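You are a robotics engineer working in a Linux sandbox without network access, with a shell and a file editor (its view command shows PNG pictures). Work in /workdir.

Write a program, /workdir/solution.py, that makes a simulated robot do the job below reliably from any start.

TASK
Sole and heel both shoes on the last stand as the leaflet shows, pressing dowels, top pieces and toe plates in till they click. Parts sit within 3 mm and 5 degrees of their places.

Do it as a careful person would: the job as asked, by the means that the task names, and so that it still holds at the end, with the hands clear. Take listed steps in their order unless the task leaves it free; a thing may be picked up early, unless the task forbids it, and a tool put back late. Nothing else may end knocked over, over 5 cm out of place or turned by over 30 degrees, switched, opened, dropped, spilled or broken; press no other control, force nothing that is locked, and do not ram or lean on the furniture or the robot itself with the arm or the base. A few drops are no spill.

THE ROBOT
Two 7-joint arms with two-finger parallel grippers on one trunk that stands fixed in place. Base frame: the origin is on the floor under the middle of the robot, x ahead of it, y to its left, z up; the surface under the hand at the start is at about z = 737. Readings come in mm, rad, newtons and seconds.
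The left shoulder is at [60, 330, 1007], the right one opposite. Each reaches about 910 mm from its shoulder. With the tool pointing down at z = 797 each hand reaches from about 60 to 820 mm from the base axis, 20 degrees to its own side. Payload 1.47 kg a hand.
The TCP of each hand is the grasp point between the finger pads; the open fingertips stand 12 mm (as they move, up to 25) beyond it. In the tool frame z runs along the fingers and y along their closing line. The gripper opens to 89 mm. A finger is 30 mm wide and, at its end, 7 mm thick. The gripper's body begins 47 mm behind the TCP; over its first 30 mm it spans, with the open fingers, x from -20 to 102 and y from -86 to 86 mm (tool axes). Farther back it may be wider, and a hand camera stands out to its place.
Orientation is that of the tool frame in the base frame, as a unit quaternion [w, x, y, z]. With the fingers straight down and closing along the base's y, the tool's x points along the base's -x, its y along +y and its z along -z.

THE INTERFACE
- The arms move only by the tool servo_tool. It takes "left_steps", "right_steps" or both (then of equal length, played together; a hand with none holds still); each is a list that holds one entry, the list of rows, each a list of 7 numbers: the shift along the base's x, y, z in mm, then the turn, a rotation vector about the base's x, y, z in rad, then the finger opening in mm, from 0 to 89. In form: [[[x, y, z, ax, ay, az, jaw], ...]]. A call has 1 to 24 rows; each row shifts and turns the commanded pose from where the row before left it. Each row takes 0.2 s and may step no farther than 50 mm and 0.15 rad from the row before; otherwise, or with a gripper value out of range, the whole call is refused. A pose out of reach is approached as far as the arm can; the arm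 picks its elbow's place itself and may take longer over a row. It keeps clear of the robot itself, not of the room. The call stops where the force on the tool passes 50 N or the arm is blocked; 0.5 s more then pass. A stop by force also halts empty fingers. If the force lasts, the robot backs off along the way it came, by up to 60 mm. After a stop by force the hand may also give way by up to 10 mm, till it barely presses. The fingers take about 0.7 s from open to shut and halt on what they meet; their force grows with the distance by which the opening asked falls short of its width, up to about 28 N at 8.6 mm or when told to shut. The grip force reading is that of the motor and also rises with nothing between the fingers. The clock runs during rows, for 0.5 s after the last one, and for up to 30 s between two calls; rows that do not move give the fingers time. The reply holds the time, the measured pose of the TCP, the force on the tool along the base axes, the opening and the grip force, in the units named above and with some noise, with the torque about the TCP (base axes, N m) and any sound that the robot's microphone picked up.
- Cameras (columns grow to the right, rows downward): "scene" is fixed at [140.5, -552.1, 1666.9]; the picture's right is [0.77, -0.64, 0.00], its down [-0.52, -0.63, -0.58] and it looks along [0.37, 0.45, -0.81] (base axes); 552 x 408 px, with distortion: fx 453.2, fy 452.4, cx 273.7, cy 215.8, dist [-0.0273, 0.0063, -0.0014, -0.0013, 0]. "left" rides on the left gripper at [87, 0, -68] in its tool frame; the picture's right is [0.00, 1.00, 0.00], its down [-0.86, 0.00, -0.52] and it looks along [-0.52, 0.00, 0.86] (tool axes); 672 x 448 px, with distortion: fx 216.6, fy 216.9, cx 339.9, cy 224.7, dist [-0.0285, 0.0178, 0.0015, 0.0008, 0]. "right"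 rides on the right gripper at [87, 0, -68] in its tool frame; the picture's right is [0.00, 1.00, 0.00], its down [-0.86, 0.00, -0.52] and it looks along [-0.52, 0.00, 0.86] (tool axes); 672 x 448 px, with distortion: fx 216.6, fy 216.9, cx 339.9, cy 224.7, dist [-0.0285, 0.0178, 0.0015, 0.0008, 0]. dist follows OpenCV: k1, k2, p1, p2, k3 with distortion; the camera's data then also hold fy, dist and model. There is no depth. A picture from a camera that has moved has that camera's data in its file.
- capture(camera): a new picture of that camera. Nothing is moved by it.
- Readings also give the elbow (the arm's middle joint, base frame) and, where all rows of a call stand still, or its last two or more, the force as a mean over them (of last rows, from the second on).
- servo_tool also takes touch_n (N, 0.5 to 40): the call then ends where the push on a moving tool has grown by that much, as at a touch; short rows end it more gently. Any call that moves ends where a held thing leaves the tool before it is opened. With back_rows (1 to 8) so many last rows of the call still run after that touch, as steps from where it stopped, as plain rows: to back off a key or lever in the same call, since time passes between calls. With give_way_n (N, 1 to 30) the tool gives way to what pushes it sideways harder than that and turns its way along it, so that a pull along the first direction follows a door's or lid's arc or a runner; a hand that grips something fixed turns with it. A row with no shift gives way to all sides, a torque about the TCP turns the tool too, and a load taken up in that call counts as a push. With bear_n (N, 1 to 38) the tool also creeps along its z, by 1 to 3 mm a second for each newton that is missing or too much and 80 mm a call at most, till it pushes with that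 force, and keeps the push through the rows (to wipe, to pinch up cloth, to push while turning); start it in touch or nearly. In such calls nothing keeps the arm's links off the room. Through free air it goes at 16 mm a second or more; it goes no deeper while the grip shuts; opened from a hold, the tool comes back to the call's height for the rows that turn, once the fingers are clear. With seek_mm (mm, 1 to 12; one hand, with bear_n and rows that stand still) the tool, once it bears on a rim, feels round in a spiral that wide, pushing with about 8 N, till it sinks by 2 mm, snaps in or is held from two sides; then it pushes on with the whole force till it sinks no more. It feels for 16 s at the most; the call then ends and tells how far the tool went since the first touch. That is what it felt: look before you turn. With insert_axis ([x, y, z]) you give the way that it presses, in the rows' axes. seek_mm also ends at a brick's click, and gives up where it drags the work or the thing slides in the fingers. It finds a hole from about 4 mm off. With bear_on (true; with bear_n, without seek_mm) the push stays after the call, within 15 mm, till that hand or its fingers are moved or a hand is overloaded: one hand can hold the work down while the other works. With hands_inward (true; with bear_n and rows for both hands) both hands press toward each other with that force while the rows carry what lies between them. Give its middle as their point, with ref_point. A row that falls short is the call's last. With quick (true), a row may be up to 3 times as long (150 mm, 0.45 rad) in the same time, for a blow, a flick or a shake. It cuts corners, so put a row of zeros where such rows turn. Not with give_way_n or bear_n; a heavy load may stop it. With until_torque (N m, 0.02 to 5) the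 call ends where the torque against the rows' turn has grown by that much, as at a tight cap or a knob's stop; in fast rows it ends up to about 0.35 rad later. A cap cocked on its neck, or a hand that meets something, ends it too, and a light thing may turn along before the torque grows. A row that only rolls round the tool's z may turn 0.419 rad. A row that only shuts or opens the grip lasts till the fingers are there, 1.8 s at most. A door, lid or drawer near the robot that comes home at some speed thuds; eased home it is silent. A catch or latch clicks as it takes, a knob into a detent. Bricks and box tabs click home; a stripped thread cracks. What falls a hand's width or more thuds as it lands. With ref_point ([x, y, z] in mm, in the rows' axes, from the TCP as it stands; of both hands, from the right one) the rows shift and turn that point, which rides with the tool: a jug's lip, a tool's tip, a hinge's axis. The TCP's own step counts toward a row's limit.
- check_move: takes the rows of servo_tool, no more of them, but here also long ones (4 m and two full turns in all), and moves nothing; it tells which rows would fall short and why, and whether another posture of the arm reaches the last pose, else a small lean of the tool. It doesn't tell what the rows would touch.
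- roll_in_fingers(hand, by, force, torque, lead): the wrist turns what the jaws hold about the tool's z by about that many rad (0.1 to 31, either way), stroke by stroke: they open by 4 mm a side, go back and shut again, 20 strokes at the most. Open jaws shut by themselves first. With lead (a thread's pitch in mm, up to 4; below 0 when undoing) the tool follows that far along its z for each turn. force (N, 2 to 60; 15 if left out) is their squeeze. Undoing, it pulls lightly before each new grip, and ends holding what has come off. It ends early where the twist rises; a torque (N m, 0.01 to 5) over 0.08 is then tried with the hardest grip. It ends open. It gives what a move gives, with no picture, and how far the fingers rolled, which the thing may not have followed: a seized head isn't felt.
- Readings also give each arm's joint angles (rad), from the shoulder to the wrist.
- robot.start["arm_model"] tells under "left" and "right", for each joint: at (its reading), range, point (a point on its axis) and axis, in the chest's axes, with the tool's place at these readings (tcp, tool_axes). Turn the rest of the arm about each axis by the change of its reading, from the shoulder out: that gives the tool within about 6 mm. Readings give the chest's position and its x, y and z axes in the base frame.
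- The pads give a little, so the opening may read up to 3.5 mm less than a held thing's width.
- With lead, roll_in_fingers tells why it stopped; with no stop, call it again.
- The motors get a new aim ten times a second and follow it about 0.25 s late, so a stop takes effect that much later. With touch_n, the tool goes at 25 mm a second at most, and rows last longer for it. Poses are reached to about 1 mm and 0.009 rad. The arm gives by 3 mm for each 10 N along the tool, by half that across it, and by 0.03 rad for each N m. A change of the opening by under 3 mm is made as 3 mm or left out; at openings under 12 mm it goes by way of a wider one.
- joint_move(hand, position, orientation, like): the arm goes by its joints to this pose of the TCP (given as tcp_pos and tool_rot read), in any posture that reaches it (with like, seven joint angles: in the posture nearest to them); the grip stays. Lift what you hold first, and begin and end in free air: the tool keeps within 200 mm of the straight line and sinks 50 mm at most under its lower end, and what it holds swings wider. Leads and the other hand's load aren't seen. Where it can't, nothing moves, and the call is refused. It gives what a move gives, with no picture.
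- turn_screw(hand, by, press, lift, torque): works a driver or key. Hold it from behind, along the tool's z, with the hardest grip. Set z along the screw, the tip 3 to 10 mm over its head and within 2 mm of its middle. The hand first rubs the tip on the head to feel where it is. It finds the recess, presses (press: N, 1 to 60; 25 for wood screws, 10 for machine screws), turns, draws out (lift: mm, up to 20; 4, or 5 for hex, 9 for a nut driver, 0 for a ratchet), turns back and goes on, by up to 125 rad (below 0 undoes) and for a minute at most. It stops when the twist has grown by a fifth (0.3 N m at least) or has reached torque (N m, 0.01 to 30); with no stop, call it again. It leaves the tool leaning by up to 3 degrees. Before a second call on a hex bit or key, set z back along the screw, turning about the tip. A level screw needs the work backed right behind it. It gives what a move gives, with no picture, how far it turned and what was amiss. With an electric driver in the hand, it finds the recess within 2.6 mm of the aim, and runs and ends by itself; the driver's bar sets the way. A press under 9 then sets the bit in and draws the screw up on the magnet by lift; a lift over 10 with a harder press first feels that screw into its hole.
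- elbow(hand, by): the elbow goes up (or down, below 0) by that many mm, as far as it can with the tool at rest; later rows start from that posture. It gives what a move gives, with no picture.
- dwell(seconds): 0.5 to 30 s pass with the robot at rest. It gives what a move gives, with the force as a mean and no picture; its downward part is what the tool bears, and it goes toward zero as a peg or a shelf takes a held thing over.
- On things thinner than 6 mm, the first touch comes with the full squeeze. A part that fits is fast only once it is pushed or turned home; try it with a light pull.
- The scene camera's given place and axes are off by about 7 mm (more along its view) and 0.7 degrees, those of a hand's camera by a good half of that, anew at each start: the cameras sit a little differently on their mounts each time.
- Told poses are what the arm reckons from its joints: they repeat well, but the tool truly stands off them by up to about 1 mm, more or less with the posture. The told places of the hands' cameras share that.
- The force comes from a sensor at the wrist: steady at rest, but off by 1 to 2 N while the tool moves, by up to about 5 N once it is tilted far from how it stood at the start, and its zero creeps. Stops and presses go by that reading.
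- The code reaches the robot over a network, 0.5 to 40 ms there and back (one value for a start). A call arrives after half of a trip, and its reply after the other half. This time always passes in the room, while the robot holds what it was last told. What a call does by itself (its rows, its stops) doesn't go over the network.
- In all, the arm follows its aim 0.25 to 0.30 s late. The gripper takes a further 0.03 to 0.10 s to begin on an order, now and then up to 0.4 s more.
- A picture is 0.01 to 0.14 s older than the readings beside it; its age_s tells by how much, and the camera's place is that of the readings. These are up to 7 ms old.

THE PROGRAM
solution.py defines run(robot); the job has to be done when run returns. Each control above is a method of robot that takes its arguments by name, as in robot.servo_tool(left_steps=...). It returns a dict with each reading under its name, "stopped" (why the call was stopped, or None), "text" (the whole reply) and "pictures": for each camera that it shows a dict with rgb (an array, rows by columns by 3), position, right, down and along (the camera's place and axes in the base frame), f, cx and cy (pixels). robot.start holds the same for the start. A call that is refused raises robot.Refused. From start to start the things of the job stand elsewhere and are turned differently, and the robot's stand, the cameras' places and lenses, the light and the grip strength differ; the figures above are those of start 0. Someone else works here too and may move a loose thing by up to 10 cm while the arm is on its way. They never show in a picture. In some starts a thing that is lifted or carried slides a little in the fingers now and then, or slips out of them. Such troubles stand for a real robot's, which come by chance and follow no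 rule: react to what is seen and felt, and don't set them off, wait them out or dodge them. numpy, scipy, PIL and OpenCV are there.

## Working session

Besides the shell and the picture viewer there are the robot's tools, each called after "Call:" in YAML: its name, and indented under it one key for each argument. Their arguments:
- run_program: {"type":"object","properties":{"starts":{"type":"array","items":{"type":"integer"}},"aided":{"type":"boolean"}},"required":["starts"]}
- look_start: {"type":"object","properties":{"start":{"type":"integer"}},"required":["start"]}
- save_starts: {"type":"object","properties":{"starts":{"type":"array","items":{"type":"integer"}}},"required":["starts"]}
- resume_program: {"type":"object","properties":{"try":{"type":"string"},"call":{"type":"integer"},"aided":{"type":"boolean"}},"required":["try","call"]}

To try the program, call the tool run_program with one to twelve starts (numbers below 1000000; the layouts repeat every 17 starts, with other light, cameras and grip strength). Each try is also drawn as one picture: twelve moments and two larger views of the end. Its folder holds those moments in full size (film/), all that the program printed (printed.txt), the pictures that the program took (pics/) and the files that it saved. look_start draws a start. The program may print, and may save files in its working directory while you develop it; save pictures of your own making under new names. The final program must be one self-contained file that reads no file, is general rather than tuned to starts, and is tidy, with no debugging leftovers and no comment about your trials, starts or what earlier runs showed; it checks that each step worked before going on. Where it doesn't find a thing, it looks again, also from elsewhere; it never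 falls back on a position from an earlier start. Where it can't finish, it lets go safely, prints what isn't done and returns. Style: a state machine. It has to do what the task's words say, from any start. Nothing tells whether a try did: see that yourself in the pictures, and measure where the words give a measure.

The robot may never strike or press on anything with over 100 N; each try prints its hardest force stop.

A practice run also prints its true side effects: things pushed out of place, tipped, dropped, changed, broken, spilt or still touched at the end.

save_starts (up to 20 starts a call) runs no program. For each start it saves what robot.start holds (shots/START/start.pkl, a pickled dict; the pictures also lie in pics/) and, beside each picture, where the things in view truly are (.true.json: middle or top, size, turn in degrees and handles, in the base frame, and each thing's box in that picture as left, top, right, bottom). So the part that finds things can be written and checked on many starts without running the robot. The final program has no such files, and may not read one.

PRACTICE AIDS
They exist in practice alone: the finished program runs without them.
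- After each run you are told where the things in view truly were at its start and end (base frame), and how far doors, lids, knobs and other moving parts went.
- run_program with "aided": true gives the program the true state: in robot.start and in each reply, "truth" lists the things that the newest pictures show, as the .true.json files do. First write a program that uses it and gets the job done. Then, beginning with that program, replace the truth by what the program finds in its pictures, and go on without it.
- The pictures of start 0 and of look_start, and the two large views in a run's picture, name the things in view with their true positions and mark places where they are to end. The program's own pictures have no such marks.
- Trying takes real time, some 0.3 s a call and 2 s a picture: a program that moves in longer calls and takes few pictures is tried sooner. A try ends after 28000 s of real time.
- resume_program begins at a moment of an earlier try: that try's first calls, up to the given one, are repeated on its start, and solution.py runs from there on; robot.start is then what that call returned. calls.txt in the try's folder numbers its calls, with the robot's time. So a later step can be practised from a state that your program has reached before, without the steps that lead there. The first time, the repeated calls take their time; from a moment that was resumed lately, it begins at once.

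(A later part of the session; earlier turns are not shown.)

View /workdir/v/a.png

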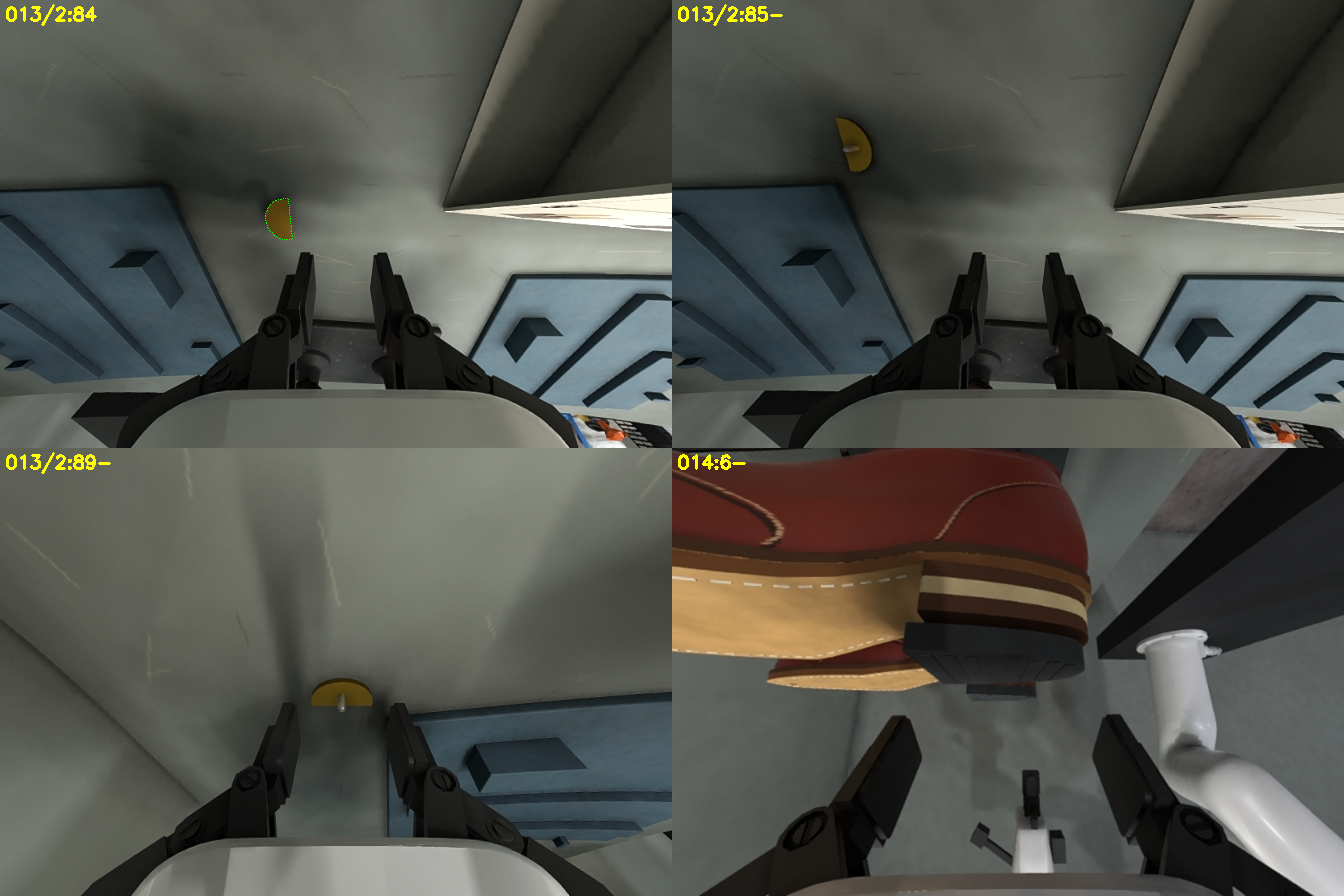

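```bash
cd /workdir && wc -l src/*.py && cat src/a_geometry.py src/b_shapes.py
```

```text
  114 src/a_geometry.py
  230 src/b_shapes.py
  327 src/c_vision.py
  176 src/d_arm.py
  232 src/e_bench.py
  398 src/f_job.py
 1477 total
"""Sole and heel the two shoes on the last stand, step by step as the leaflet shows.

Each hand first calibrates its camera on the shoes and surveys its half of the bench.  A state
machine then takes every part through find, grasp, carry, insert, press and verify.  Parts are
found by fitting their outlines to colour edges in the hand cameras' pictures.
Lengths are in mm, angles in degrees, poses are 4 x 4 matrices in the base frame.
"""
import functools
import itertools
from collections import namedtuple

import cv2
import numpy as np
from scipy.interpolate import PchipInterpolator
from scipy.spatial.transform import Rotation

# ---------------------------------------------------------------- poses

UP = np.array([0.0, 0.0, 1.0])
inverse = np.linalg.inv


def norm(v):
    return np.linalg.norm(v, axis=-1)


def unit(v):
    return v / (norm(v)[..., None] + 1e-12)


def turn_matrix(vector):
    return cv2.Rodrigues(np.radians(np.asarray(vector, float)))[0]


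def turn_vector(matrix):
    return np.degrees(Rotation.from_matrix(matrix[:3, :3]).as_rotvec())


def pose_of(rotation, position):
    pose = np.eye(4)
    pose[:3, :3], pose[:3, 3] = rotation, position
    return pose


def frame(x=0.0, y=0.0, z=0.0, yaw=0.0, pitch=0.0, roll=0.0):
    rotation = turn_matrix([0, 0, yaw]) @ turn_matrix([0, pitch, 0]) @ turn_matrix([roll, 0, 0])
    return pose_of(rotation, [x, y, z])


def apply(pose, points):
    return np.asarray(points, float) @ pose[:3, :3].T + pose[:3, 3]


def shifted(pose, shift):
    return pose_of(pose[:3, :3], pose[:3, 3] + shift)


def turned(pose, vector, about):
    rotation = turn_matrix(vector)
    return pose_of(rotation, about - rotation @ about) @ pose


def blend(a, b, share):
    rotation = turn_matrix(share * turn_vector(b @ inverse(a))) @ a[:3, :3]
    return pose_of(rotation, a[:3, 3] + share * (b[:3, 3] - a[:3, 3]))


def angle_between(a, b):
    return np.degrees(np.arccos(np.clip(unit(a) @ unit(b), -1, 1)))


def swing(a, b):
    """The shortest turn that takes direction a to direction b."""
    return unit(np.cross(a, b)) * angle_between(a, b)


def yaw_of(pose):
    return np.degrees(np.arctan2(pose[1, 0], pose[0, 0]))


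def tilt_of(pose):
    return angle_between(pose[:3, 2], UP)


def grid(*axes):
    return np.array(list(itertools.product(*axes)), float)


def box(pose, a, b):
    """The box between two corners, given in the axes of a pose: its own pose and half sizes."""
    a, b = np.array(a, float), np.array(b, float)
    return pose_of(pose[:3, :3], apply(pose, (a + b) / 2)), abs(b - a) / 2


class Obstacles:
    """Boxes that the hand keeps clear of and that the camera can't see through."""

    def __init__(self, boxes):
        poses, halves = map(np.array, zip(*boxes))
        self.turns, self.middles, self.halves = poses[:, :3, :3], poses[:, None, :3, 3], halves[:, None]

    def distance(self, points):
        out = abs((points - self.middles) @ self.turns) - self.halves
        return (norm(np.maximum(out, 0)) + np.minimum(out.max(-1), 0)).min(0)

    def hide(self, eye, points):
        """Which of the points are hidden from the eye."""
        start = (eye - self.middles) @ self.turns
        way = (points - eye) @ self.turns + 1e-9
        middle, half = -start / way, np.maximum(self.halves - 2, 0.1) / abs(way)
        enters, leaves = (middle - half).max(-1), (middle + half).min(-1)
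        return ((enters < leaves) & (enters < 1) & (leaves > 0)).any(0)


# ---------------------------------------------------------------- the things of the job
# A shoe's axes: origin in its rear heel hole, x to the toe, z up.  Outlines are those of the
# right-hand shoe, as rows of (x, least y, greatest y); the left-hand shoe is its mirror image.

SOLE_OUTLINE = [
    (-20.6, -3, 3), (-20, -6.6, 6.6), (-19, -9.2, 9.4), (-17, -12.1, 12.2), (-14, -14.7, 14.8),
    (-10, -17, 17.1), (-5, -19.2, 19.3), (0, -20.8, 21), (10, -23.2, 23.5), (20, -24.6, 25.4),
    (30, -25.4, 26.8), (40, -25.4, 27.6), (50, -24.8, 28), (60, -24, 28.1), (70, -23.6, 28.6),
    (80, -24.4, 29.9), (90, -26.5, 31.9), (100, -29.8, 34.7), (110, -33.3, 37.1),
    (120, -36.3, 38.6), (130, -38.1, 39), (140, -38.9, 38.6), (150, -39.1, 37.5),
    (160, -38.8, 36.2), (170, -37.6, 33.9), (180, -35.7, 30.7), (190, -33.1, 26.8),
    (200, -29.9, 22.2), (210, -25.8, 16.5), (216, -22.5, 12.1), (220, -19.3, 8.3),
    (222, -16.7, 5.5), (223.5, -13.7, 1.7), (224.4, -8.5, -3)]
CORK_OUTLINE = [
    (130.9, -22.5, 22.8), (132, -24.2, 24.7), (133, -25.1, 25.5), (135, -25.7, 26.2),
    (140, -26.2, 26), (147, -26.4, 25.4), (154, -26.4, 24.4), (161, -26, 23.2), (168, -25.2, 21.4),
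    (175, -23.9, 19.3), (182, -22, 16.5), (188, -20.3, 14.1), (191, -19, 12.5), (192, -18.1, 11.6),
    (193, -16, 9.5)]
HEEL_OUTLINE = [(x, -y, y) for x, y in [
    (-18.1, 1.5), (-17.5, 5), (-16, 9), (-14, 12.1), (-11, 15.2), (-7, 17.8), (-2, 19.8), (4, 21.6),
    (12, 23.3), (20, 24.6), (28, 25.7), (36, 26.5), (43, 27), (45, 26.5), (46, 25)]]
PLATE_OUTLINE = [(x, -y, y) for x, y in [
    (-9.3, 19.7), (-7, 19.7), (-3, 19.4), (-1, 19), (1, 18.3), (3, 17.1), (5, 15.6), (7, 13.4),
    (8.5, 11.2), (10, 8.1), (11, 4.8), (11.4, 1.5)]]
DOWEL_HOLES = (0.0, 30.0)
TOE_HOLE = (209.0, -4.1)
WAIST = (51.0, 125.0)                     # the shoe rises between these two x
RISE = 15.0
SLOPE = np.degrees(np.arctan2(RISE, WAIST[1] - WAIST[0]))
SHOE_SPACING = 120.0
SHOE_HEIGHT = 124.5                       # heel seat over the bench
RAIL_HEIGHT = 18.0
MIRROR = {"right": 1, "left": -1}

# Colours are (warmth, greenness, brightness) against the bench's: see tone_of.
Colour = namedtuple("Colour", "middle spread")
# A grip: the point between the pads, the closing line's yaw and the face's pitch there, the
# width, how far the fingertips reach below that point, and how unwelcome the grip is.
Grip = namedtuple("Grip", "at yaw pitch width bite cost")


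def rise(x):
    return np.interp(x, WAIST, (0.0, RISE))


def outline(rows, mirror=1, shift=0.0):
    """The smooth, counter-clockwise loop through rows of (x, least y, greatest y)."""
    rows = np.array(rows, float)
    x = np.interp(np.arange(0, len(rows) - 0.9, 1 / 3), np.arange(len(rows)), rows[:, 0])
    y = PchipInterpolator(rows[:, 0], rows[:, 1:])(x)
    loop = np.r_[np.c_[x, y[:, 0]], np.c_[x, y[:, 1]][::-1]]
    return (loop * [1, mirror] + [0, shift])[::mirror]


def rectangle(x0, x1, y0, y1):
    return np.array([[x0, y0], [x1, y0], [x1, y1], [x0, y1]], float)


def circle(x, y, radius, count=24):
    angle = np.linspace(0, 2 * np.pi, count, endpoint=False)
    return np.c_[x + radius * np.cos(angle), y + radius * np.sin(angle)]


def along_loop(loop, step, least, carried=None):
    """Evenly spaced points of a loop (or of values carried along it) and its outward normals."""
    sides = np.roll(loop, -1, 0) - loop
    lengths = norm(sides) + 1e-9
    ends = np.cumsum(lengths)
    count = int(max(least, ends[-1] / step))
    at = (np.arange(count) + 0.5) * ends[-1] / count
    i = np.searchsorted(ends, at)
    share = ((at - ends[i]) / lengths[i] + 1)[:, None]
    values = loop if carried is None else carried
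    points = values[i] + share * (np.roll(values, -1, 0)[i] - values[i])
    return points, unit(np.c_[sides[i, 1], -sides[i, 0]])


def grown(loop, by):
    points, normals = along_loop(loop, 1.0, 12)
    return points + by * normals


def sole_boxes(pose, depths, waist=31):
    """Boxes round a sole, or round a shoe, that reach these depths under heel, waist, ball and toe."""
    slope = pose @ frame(WAIST[0], pitch=-SLOPE)
    return [box(pose, (-21, -28, 0), (WAIST[0], 28, -depths[0])),
            box(slope, (0, -waist, 0), (40, waist, -depths[1])),
            box(slope, (40, -39, 0), (76, 39, -depths[1])),
            box(pose, (WAIST[1], -39, RISE), (175, 39, RISE - depths[2])),
            box(pose, (175, -35, RISE), (224, 35, RISE - depths[3]))]


class Shape:
    """What is known of a thing's form and colour, in its own axes.

    twins are the turns that leave it as it is.
    """

    def __init__(self, name, cloud, colour, grips, twins):
        self.name, self.cloud, self.colour, self.grips = name, cloud, colour, grips
        self.twins = twins or [np.eye(4)]
        self.low, self.high = cloud.min(0), cloud.max(0)
        self.middle = (self.low + self.high) / 2
        self.radius = norm(cloud - self.middle).max()

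    def centre(self, pose):
        return apply(pose, self.middle)

    def boxes(self, pose):
        return [box(pose, self.low, self.high)]

    def twin_near(self, pose, other):
        return max((pose @ twin for twin in self.twins), key=lambda p: np.sum(p[:3, :3] * other[:3, :3]))


class Sheet(Shape):
    """A flat or bent sheet, known by the edges of its upper face."""

    def __init__(self, name, loops, holes, thick, colour, grips=(), twins=None, bent=False, step=2.0):
        self.loops, self.holes, self.thick, self.bent = loops, holes, thick, bent
        height = rise if bent else np.zeros_like
        samples = [along_loop(loop, step, 10) for loop in loops + [h[::-1] for h in holes]]
        flat, normal = (np.concatenate(s) for s in zip(*samples))

        def lifted(xy):
            return np.c_[xy, height(xy[:, 0])]

        self.rim = lifted(flat)
        self.ahead = lifted(flat + 0.2 * np.c_[-normal[:, 1], normal[:, 0]])
        self.inner = lifted(flat - 2.5 * normal)
        super().__init__(name, np.r_[self.rim, self.rim - thick * UP], colour, grips, twins)

    def boxes(self, pose):
        return sole_boxes(pose, [self.thick] * 4) if self.bent else super().boxes(pose)

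    def contour(self, view, pose):
        """The rim's points, their outward normals in the picture, and how wide the wall shows there."""
        rim, ahead, inner, foot = view.project(
            apply(pose, [self.rim, self.ahead, self.inner, self.rim - self.thick * UP]))
        normal = unit(ahead - rim)[:, ::-1] * [1, -1]
        normal *= np.sign(((rim - inner) * normal).sum(1))[:, None]
        return self.rim, normal, np.clip(((foot - rim) * normal).sum(1), 0, 20)


class Solid(Shape):
    """A small convex body, known by its silhouette; rests are the pitches it can lie at."""

    def __init__(self, name, layers, colour, grips, rests, twins=None, peg=0.0):
        self.corners = np.concatenate([np.c_[loop, np.full(len(loop), z)] for loop, z in layers])
        self.rests, self.thick = rests, np.ptp(self.corners[:, 2])
        self.inner = 0.5 * (self.corners + self.corners.mean(0))
        foot = self.corners[:, 2].min() - peg
        super().__init__(name, np.r_[[foot * UP], self.corners], colour, grips, twins)
        self.middle = (self.corners.min(0) + self.corners.max(0)) / 2

    def contour(self, view, pose):
        seen = view.project(apply(pose, self.corners))
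        hull = cv2.convexHull(seen.astype(np.float32), returnPoints=False)[:, 0]
        points, normal = along_loop(seen[hull], np.inf, 64, self.corners[hull])
        return points, normal, np.zeros(len(points))


def shoes_shape(places):
    """The bare undersides of the shoes at these places: pairs of mirror and y."""
    loops, holes = [], []
    for mirror, y in places:
        loops.append(grown(outline(SOLE_OUTLINE, mirror, y), -0.15))
        holes += [circle(x, y, 4.05) for x in DOWEL_HOLES]
        holes += [circle(TOE_HOLE[0], y + mirror * TOE_HOLE[1], 2.8),
                  rectangle(53.1, 120.9, y - 8.25, y + 8.25),
                  grown(outline(CORK_OUTLINE, mirror, y), 0.65)]
    return Sheet("shoes", loops, holes, 4.0, Colour((0.78, -0.03, 0.1), (0.2, 0.12, 0.8)),
                 bent=True, step=2.0 * len(places))


def sole_shape(mirror):
    holes = HEEL_HOLES + [circle(TOE_HOLE[0], mirror * TOE_HOLE[1], 2.9)]
    grips = [Grip((68, mirror * 2.7, rise(68)), 90, -SLOPE, 54.5, 5.6, 0),
             Grip((138, 0, RISE), 90, 0, 77.8, 5.6, 30)]
    return Sheet("sole", [grown(outline(SOLE_OUTLINE, mirror), 0.1)], holes, 5.0,
                 Colour((0.63, 0.08, 0.4), (0.15, 0.1, 0.7)), grips, bent=True, step=3.0)


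def cork_shape(mirror):
    grips = [Grip((162, mirror * -3.0, 0), 0, 0, 62.2, 4.6, 0),
             Grip((147, mirror * -0.5, 0), 90, 0, 52.0, 4.6, 25)]
    return Sheet("cork filler", [outline(CORK_OUTLINE, mirror)], [], 4.0,
                 Colour((0.78, 0.07, 0.15), (0.16, 0.1, 0.7)), grips)


HEEL_HOLES = [circle(x, 0, 4.2) for x in DOWEL_HOLES]
HEEL_GRIPS = [Grip((14, 0, 0), 0, 0, 64.0, 6.0, 0), Grip((36, 0, 0), 90, 0, 53.5, 6.0, 35)]
STAND = shoes_shape([(mirror, -mirror * SHOE_SPACING / 2) for mirror in MIRROR.values()])
SHOES = {side: shoes_shape([(mirror, 0.0)]) for side, mirror in MIRROR.items()}
SOLES = {side: sole_shape(mirror) for side, mirror in MIRROR.items()}
CORKS = {side: cork_shape(mirror) for side, mirror in MIRROR.items()}
SHANK = Sheet("shank", [rectangle(-33.0, 33.0, -7.0, 7.0)], [], 3.5,
              Colour((-0.04, -0.07, 0.2), (0.14, 0.09, 1.2)), [Grip((0, 0, 0), 90, 0, 14.5, 3.8, 0)],
              [frame(), frame(yaw=180)])
DARK_LIFT = Sheet("dark lift", [outline(HEEL_OUTLINE)], HEEL_HOLES, 6.0,
                  Colour((0.55, -0.2, -0.4), (0.24, 0.11, 0.7)), HEEL_GRIPS)
PALE_LIFT = Sheet("pale lift", [outline(HEEL_OUTLINE)], HEEL_HOLES, 6.0,
                  Colour((0.36, 0.09, 0.6), (0.15, 0.1, 0.7)), HEEL_GRIPS)
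TOP_PIECE = Sheet("top piece", [outline(HEEL_OUTLINE)], [], 9.0,
                  Colour((-0.03, -0.08, -0.55), (0.13, 0.08, 0.7)), HEEL_GRIPS)
DOWEL = Solid("dowel", [(circle(0, 0, r), z) for r, z in ((2.6, 20), (4, 18.5), (4, -18.5), (2.6, -20))],
              Colour((0.52, 0.06, 0.1), (0.22, 0.13, 0.9)),
              [Grip((0, 0, 20), 90, 0, 8.0, 16.0, 0), Grip((4, 0, 12), 90, 90, 8.0, 7.2, 20)], (0, 90),
              [frame(yaw=yaw, roll=roll) for yaw in range(0, 360, 30) for roll in (0, 180)])
TOE_PLATE = Solid("toe plate", [(outline(PLATE_OUTLINE), z) for z in (0, -4)],
                  Colour((1.2, 0.62, 0.1), (0.6, 0.36, 1.5)),
                  [Grip((-5, 0, 0), 90, 0, 39.5, 6.0, 5), Grip((1, 0, 0), 0, 0, 20.7, 6.0, 0)],
                  (0, 49, -53), peg=12.0)
# The right-hand mat, its rests and its holders: x from, x to, y from, y to, height over the bench.
MAT_BLOCKS = [(-155, 155, -155, 155, 8), (-106, -66, 96, 120, 18), (33, 93, 96, 120, 33),
              (-140, 130, -4, 20, 18), (-140, 30, -92, -68, 18), (-92, -84, -150, -134, 18),
              (-48, -40, -150, -134, 18), (15, 85, -150, -130, 24), (88, 106, -89, -71, 22)]
LEAFLET = Sheet("leaflet", [rectangle(0, 315, -210, 210)], [], 0.0,
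                Colour((0.03, -0.09, 0.85), (0.15, 0.1, 0.4)), step=10.0)
LEAFLET_LEAN = -60.0


def mat_places(side):
    """The shapes that a mat is made for, each with its pose there."""
    places = [(SHANK, -65.7, -142.5, 21.5), (CORKS[side], -159.7, -79, 22), (DOWEL, 27.5, -140, 30),
              (DOWEL, 72.5, -140, 30), (SOLES[side], -102.3, 108, 23), (DARK_LIFT, -115.3, 8, 24),
              (DARK_LIFT, -15.2, 8, 24), (PALE_LIFT, 85, 8, 24), (TOP_PIECE, -115.3, -80, 27)]
    return [(shape, frame(x, MIRROR[side] * y, z)) for shape, x, y, z in places]
```

```bash
cd /workdir && cat src/c_vision.py
```

```text
# ---------------------------------------------------------------- seeing

Sighting = namedtuple("Sighting", "pose quality seen")


def tone_of(rgb):
    log = np.log(np.maximum(rgb, 0) + 6.0)
    red, green, blue = log[..., 0], log[..., 1], log[..., 2]
    return np.stack([red - blue, 2 * green - red - blue, (red + green + blue) / 3], -1)


def bench_tone(rgb):
    """The tone of the grey-green bench and walls, which fill most of a wide view."""
    tone = tone_of(cv2.blur(rgb, (3, 3))[:380:3, ::3].astype(np.float32)).reshape(-1, 3)
    level = np.median(tone[:, 2])
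    grey = (abs(tone[:, 0]) < 0.3) & (tone[:, 1] > 0) & (abs(tone[:, 2] - level) < 0.6)
    return np.median(tone[grey] if grey.any() else tone, 0)


def likeness(tone, colour):
    off = (tone - np.float32(colour.middle)) / np.float32(colour.spread)
    return 1 / (1 + (off * off).sum(-1) ** 2)


def sample(image, uv, method=cv2.INTER_LINEAR):
    uv = np.clip(uv, -50, 2000).astype(np.float32)
    if uv.ndim == 2:
        return cv2.remap(image, uv[None], None, method)[0]
    return cv2.remap(image, uv, None, method)


def tip_reach(opening):
    """How far the fingertips stand beyond the TCP; the fingers swing on 55 mm links."""
    return np.sqrt(55.0 ** 2 - (opening / 2 - 8.94) ** 2) - 29.7


def finger_blocks(opening):
    """Point sets, in the tool's axes, whose hulls cover the gripper in its own camera."""
    half, tip = opening / 2, tip_reach(opening)
    blocks = [grid((-38, 38), (-55, 55), (-78, -90))]
    for side in (-1, 1):
        pad = np.r_[grid((-15, 15), (half, half + 7.5), (tip,)),
                    grid((-15, 15), (half, half + 11), (tip - 18, tip - 40))]
        links = np.r_[grid((-17, 17), (half + 2, half + 16), (tip - 39,)),
                      grid((-17, 17), (half + 40,), (tip - 58,)),
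                      grid((-17, 17), (10, 60), (-80,))]
        blocks += [pad * [1, side, 1], links * [1, side, 1]]
    return blocks


class View:
    """A picture from a hand camera; fix is the camera's true pose in its told one."""

    def __init__(self, picture, fix, grey, tool, opening, obstacles=None):
        self.rgb = np.ascontiguousarray(picture["rgb"], np.float32)
        self.tone = tone_of(cv2.GaussianBlur(self.rgb, (0, 0), 0.7)) - grey
        axes = np.column_stack([picture[k] for k in ("right", "down", "along")])
        self.told = pose_of(Rotation.from_matrix(axes).as_matrix(), picture["position"])
        self.pose = self.told @ fix
        self.focal = np.array([picture["f"], picture.get("fy", picture["f"])])
        self.middle = np.array([picture["cx"], picture["cy"]])
        self.lens = np.array(picture.get("dist", np.zeros(5)), float)
        self.tool, self.obstacles = tool, obstacles
        self.clear = np.ones(self.rgb.shape[:2], np.float32)
        self.hide([apply(tool, block) for block in finger_blocks(opening)])

    def project(self, points):
        local = (points - self.pose[:3, 3]) @ self.pose[:3, :3]
        depth = np.maximum(local[..., 2], 1.0)
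        x, y = local[..., 0] / depth, local[..., 1] / depth
        r = np.minimum(x * x + y * y, 5.0)
        k1, k2, p1, p2, k3 = self.lens
        gain = 1 + r * (k1 + r * (k2 + r * k3)) + 2 * np.clip(p1 * y + p2 * x, -0.02, 0.02)
        return np.stack([x * gain + p2 * r, y * gain + p1 * r], -1) * self.focal + self.middle

    def ray(self, uv):
        plain = (np.array(uv, float) - self.middle) / self.focal
        plain = cv2.undistortPoints(plain.reshape(1, 1, 2), np.eye(3), self.lens).ravel()
        return unit(self.pose[:3, :3] @ np.r_[plain, 1])

    def shows(self, points):
        """Which of the points are in the picture and hidden by nothing."""
        shown = sample(self.clear, self.project(points)) > 0.9
        return shown & ~self.obstacles.hide(self.pose[:3, 3], points) if self.obstacles else shown

    def scale(self, point):
        """Pixels to the mm at a point."""
        return self.focal[0] / max((point - self.pose[:3, 3]) @ self.pose[:3, 2], 40.0)

    def hide(self, blocks):
        """Mark as unseen whatever lies behind the hulls of these point sets."""
        for points in blocks:
            points = points[(points - self.pose[:3, 3]) @ self.pose[:3, 2] > 8]
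            if len(points) > 2:
                hull = cv2.convexHull(self.project(points).round().astype(np.int32))
                cv2.fillConvexPoly(self.clear, hull, 0)
                cv2.polylines(self.clear, [hull], True, 0, 2)
        return self


def find_edges(view, shape, pose, reach):
    """Look along the contour's normals, reach pixels each way, for the edge of the shape.

    Gives the contour's points, where they were found, their normals, their weights (nought where
    no edge shows) and which of them are in sight.  Where a wall shows, the edge may be its foot.
    """
    points, normal, wall = shape.contour(view, pose)
    at = view.project(apply(pose, points))
    steps = np.arange(-reach - 2, reach + wall.max() + 2.01, 0.5)
    lines = at[:, None] + steps[:, None] * normal[:, None]
    aside = normal[:, None, ::-1] * [0.8, -0.8]
    rgb = sum(sample(view.rgb, lines + k * aside, cv2.INTER_CUBIC) for k in (-1, 0, 1)) / 3
    inner = view.project(apply(pose, shape.inner))
    tones = sample(view.tone, inner)
    own = (likeness(tones, shape.colour) > 0.3) & (sample(view.clear, inner) > 0.9)
    colour = shape.colour
    if isinstance(shape, Sheet) and own.sum() > 8:
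        colour = Colour(np.median(tones[own], 0), np.array(colour.spread) * [1, 1, 0.8])
    like = likeness(sample(view.tone, lines), colour)
    slope = norm(rgb[:, 4:] - rgb[:, :-4])
    before, peak, after = slope[:, 1:-3], slope[:, 2:-2], slope[:, 3:-1]
    score = like[:, :-8] * (1 - 0.6 * like[:, 8:]) * peak / (peak + 20)
    score *= (peak >= before) & (peak >= after) & (peak > 7)
    steps = steps[4:-4]
    off = np.minimum(abs(steps), abs(steps - wall[:, None])) / reach
    score *= off <= 1
    best = np.arange(len(at)), np.argmax(score * np.exp(-0.7 * off ** 2), 1)
    bend = np.maximum(2 * peak[best] - before[best] - after[best], 1e-3)
    offset = steps[best[1]] + np.clip(0.25 * (after[best] - before[best]) / bend, -0.3, 0.3)
    found = at + offset[:, None] * normal
    in_sight = view.shows(apply(pose, points)) & (sample(view.clear, at + 2 * normal) > 0.9)
    weight = np.clip((score[best] - 0.04) / 0.12, 0, 1) * (sample(view.clear, found) > 0.9)
    weight *= in_sight * np.where(wall > 0.5, 0.4, 1.0)
    down_wall = np.where(wall < 2, 0.5 * (wall > 0), offset > wall / 2)
    return points - np.outer(down_wall * shape.thick, UP), found, normal, weight, in_sight


def edge_slopes(view, points, normal):
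    """How fast points move along their normals in the picture as they move in space."""
    at = view.project(points)
    moved = view.project(points + 0.1 * np.eye(3)[:, None])
    return at, 10 * ((moved - at) * normal).sum(2).T


def fit(shape, views, guess, slack, reach=3.0, axes=np.eye(3)):
    """Fit a shape's pose to the edges in the views, starting up to reach mm off.

    slack tells how far the pose may be from the guess: three shifts and three turns, along the
    columns of axes.  The last view is taken as exact; the others may each be a little off.
    """
    size = 7 + 3 * (len(views) - 1)
    stiffness = 1 / np.r_[slack, 0.25, [0.4] * (size - 7)] ** 2
    state, pose, start = np.zeros(size), guess, shape.centre(guess)
    for share in (1.0, 0.7, 0.45, 0.25, 0.0, 0.0):
        rows, misses, weights, widths, sights = [], [], [], [], []
        for i, view in enumerate(reversed(views)):
            own = slice(4 + 3 * i, 7 + 3 * i)
            placed = shifted(pose, state[own]) if i else pose
            pixels = np.clip(np.round(share * reach * view.scale(start)), 2, 24)
            points, found, normal, weight, in_sight = find_edges(view, shape, placed, pixels)
            points = apply(placed, points)
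            at, slopes = edge_slopes(view, points, normal)
            row = np.zeros((len(points), size))
            row[:, :3] = slopes @ axes
            row[:, 3:6] = np.radians(np.cross(points - shape.centre(placed), slopes)) @ axes
            row[:, 6] = 1
            if i:
                row[:, own] = slopes
            rows.append(row)
            misses.append(((found - at) * normal).sum(1) - state[6])
            weights.append(weight)
            widths.append(np.full(len(points), 0.3 * pixels))
            sights.append(in_sight)
        rows, misses, weights, widths, sights = map(
            np.concatenate, (rows, misses, weights, widths, sights))
        step = np.zeros(size)
        for _ in range(4):
            trust = weights / (1 + ((misses - rows @ step) / widths) ** 2) / np.maximum(widths, 0.8) ** 2
            step = np.linalg.solve(rows.T @ (rows * trust[:, None]) + np.diag(stiffness),
                                   rows.T @ (trust * misses) - stiffness * state)
        state += step
        pose = shifted(turned(pose, axes @ step[3:6], shape.centre(pose)), axes @ step[:3])
    hits = np.minimum(weights / 0.3, 1) / (1 + ((misses - rows @ step) / 0.9) ** 4)
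    return Sighting(pose, hits.sum() / (sights.sum() + 3), sights.mean())


def fit_resting(shape, views, guess, reach):
    """Fit a loose part; it is taken to be level unless the views say otherwise."""
    free = fit(shape, views, guess, [6, 6, 6, 6, 6, 8], reach)
    face = free.pose[:3, 2]
    lean = swing(face, np.sign(face[2]) * UP)
    if norm(lean) > 15:
        return free
    level = fit(shape, views, turned(free.pose, lean, shape.centre(free.pose)), [6, 6, 6, 0.15, 0.15, 8], 2)
    return level if level.quality > free.quality - 0.02 else free


def leaflet_guess(views, level):
    """The pose in which the leaflet, leaning back on the bench, best covers what is white."""
    spots = grid(np.arange(300, 1200, 20), np.arange(-700, 701, 20), (level + 5,))
    rim, normal = along_loop(LEAFLET.loops[0], 45, 0)
    fields = [cv2.blur((likeness(view.tone, LEAFLET.colour) - 0.3) * view.clear, (7, 7)) for view in views]
    choices = []
    for yaw in range(-70, 71, 5):
        pose, score = frame(yaw=yaw, pitch=LEAFLET_LEAN), 0
        for (view, field), way in itertools.product(zip(views, fields), (-1, 1)):
            points = apply(pose, np.c_[rim + way * 18 * normal, np.zeros(len(rim))])
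            score = score - way * sample(field, view.project(spots[:, None] + points)).sum(1)
        choices.append((score.max(), shifted(pose, spots[score.argmax()])))
    return max(choices, key=lambda choice: choice[0])[1]


def sheet_guesses(shape, view, plane, radius, yaws, count):
    """The best places for a sheet's upper face in a plane, within radius of its origin."""
    cell = max(1.0, shape.radius / 40, radius / 130)
    half = int(shape.radius / cell) + 5
    span = int(radius / cell) + half
    y, x = np.mgrid[-span:span + 1, -span:span + 1] * cell
    uv = view.project(apply(plane, np.dstack([x, y, 0 * x])))
    field = sample((likeness(view.tone, shape.colour) - 0.5) * view.clear, uv)
    scores = []
    for yaw in yaws:
        spin = turn_matrix([0, 0, yaw])[:2, :2]
        mask = np.zeros((2 * half + 1,) * 2, np.uint8)
        for loops, value in ((shape.loops, 1), (shape.holes, 0)):
            for loop in loops:
                corners = ((loop - shape.middle[:2]) @ spin.T / cell + half) * 16
                cv2.fillPoly(mask, [corners.round().astype(np.int32)], value, shift=4)
        ring = cv2.dilate(mask, np.ones((7, 7), np.uint8)) - mask
        band = mask - cv2.erode(mask, None, iterations=int(20 / cell))
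        template = np.float32(band / band.sum() - ring / ring.sum())
        scores.append(cv2.matchTemplate(field, template, cv2.TM_CCORR))
    which, score = np.argmax(scores, 0), np.max(scores, 0)
    guesses = []
    while len(guesses) < count and score.max() > 0.12:
        row, column = np.unravel_index(np.argmax(score), score.shape)
        x, y = (np.array([column, row]) - span + half) * cell
        middle = frame(*-shape.middle - shape.thick / 2 * UP)
        guesses.append(plane @ frame(x, y, 0, yaws[which[row, column]]) @ middle)
        cv2.circle(score, (int(column), int(row)), int((10 + shape.radius / 8) / cell), 0, -1)
    return guesses


def patches(shape, view):
    """The direction and the area in pixels of each patch of the shape's colour."""
    mask = np.uint8((likeness(view.tone, shape.colour) > 0.4) & (view.clear > 0))
    _, _, stats, middles = cv2.connectedComponentsWithStats(mask)
    return [(view.ray(middle), area)
            for area, middle in zip(stats[1:, cv2.CC_STAT_AREA], middles[1:]) if area >= 10]


def hints(shape, view, height):
    """The points at a height at which the view shows patches of the shape's colour and size."""
    eye = view.pose[:3, 3]
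    points = [(eye + ray * (height - eye[2]) / ray[2], area) for ray, area in patches(shape, view) if ray[2] < 0]
    return [point for point, area in points
            if 50 < area / view.scale(point) ** 2 < 1500 and view.shows(point[None] + 12 * UP)[0]]


def solid_spots(shape, views):
    """The points at which patches of the shape's colour and size meet, seen in two views."""
    eyes = np.array([view.pose[:3, 3] for view in views])
    spots = []
    for pair in itertools.product(*(patches(shape, view) for view in views)):
        rays, areas = map(np.array, zip(*pair))
        lengths = np.linalg.lstsq(rays.T * [1, -1], eyes[1] - eyes[0], rcond=None)[0]
        ends = eyes + lengths[:, None] * rays
        sizes = [area / view.scale(ends[0]) ** 2 for area, view in zip(areas, views)]
        if lengths.min() > 50 and norm(ends[0] - ends[1]) < 6 and 25 < min(sizes) and max(sizes) < 1500:
            spots.append(ends.mean(0))
    return spots


def cover(shape, views, pose):
    """How well a solid at this pose covers a patch of its colour, and no more."""
    score = 0.0
    for view in views:
        points, normal, _ = shape.contour(view, pose)
        at = view.project(apply(pose, points))
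        inside, outside = likeness(sample(view.tone, np.stack([at - 1.5 * normal, at + 2 * normal])),
                                   shape.colour)
        shown = view.shows(apply(pose, points))
        score += ((inside - outside) * shown).sum() / (shown.sum() + 3)
    return score / len(views)


def solid_guesses(shape, views, spot, count):
    """The likeliest poses of a solid that lies or stands round a spot."""
    guesses = [frame(*spot, yaw, pitch) @ frame(*-shape.middle)
               for pitch in shape.rests for yaw in range(0, 360, 15) if pitch or shape is not DOWEL]
    if shape is DOWEL:
        guesses += [frame(*spot - sunk * UP) for sunk in (0, 5, 10)]
    return sorted(guesses, key=lambda pose: -cover(shape, views, pose))[:count]


def calibrate(edges, fix, stand, touch):
    """The camera's fix and the stand's pose that agree best with all the views of the stand.

    edges are the views, each with the stand's edges as found in it; touch is the heel seat's
    height as felt, or None.
    """

    def unpack(x):
        return fix @ pose_of(turn_matrix(x[3:6]), x[:3]), stand @ frame(*x[6:10])

    def misses(x):
        new_fix, new_stand = unpack(x)
        parts = []
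        for (view, (points, found, normal, weight, _)), error in zip(edges, x[10:].reshape(-1, 6)):
            view.pose = view.told @ new_fix @ pose_of(turn_matrix(error[3:]), error[:3])
            parts.append(((view.project(apply(new_stand, points)) - found) * normal).sum(1) * weight)
        beliefs = np.r_[new_fix[:3, 3] / 7, turn_vector(new_fix) / 0.5,
                        (x[10:].reshape(-1, 6) / [0.3, 0.3, 0.3, 0.1, 0.1, 0.1]).ravel(),
                        0.0 if touch is None else (new_stand[2, 3] - touch) / 0.15]
        return np.concatenate(parts), beliefs

    x = np.zeros(10 + 6 * len(edges))
    for _ in range(5):
        seen, beliefs = misses(x)
        now = np.r_[seen, beliefs]
        slopes = np.stack([np.concatenate(misses(x + 0.01 * e)) - now for e in np.eye(len(x))], 1) * 100
        width = max(0.5, 2 * np.median(abs(seen[seen != 0])))
        trust = np.r_[2 / (1 + (seen / width) ** 2), np.ones(len(beliefs))]
        x -= np.linalg.solve(slopes.T @ (slopes * trust[:, None]), slopes.T @ (trust * now))
    return unpack(x)
```

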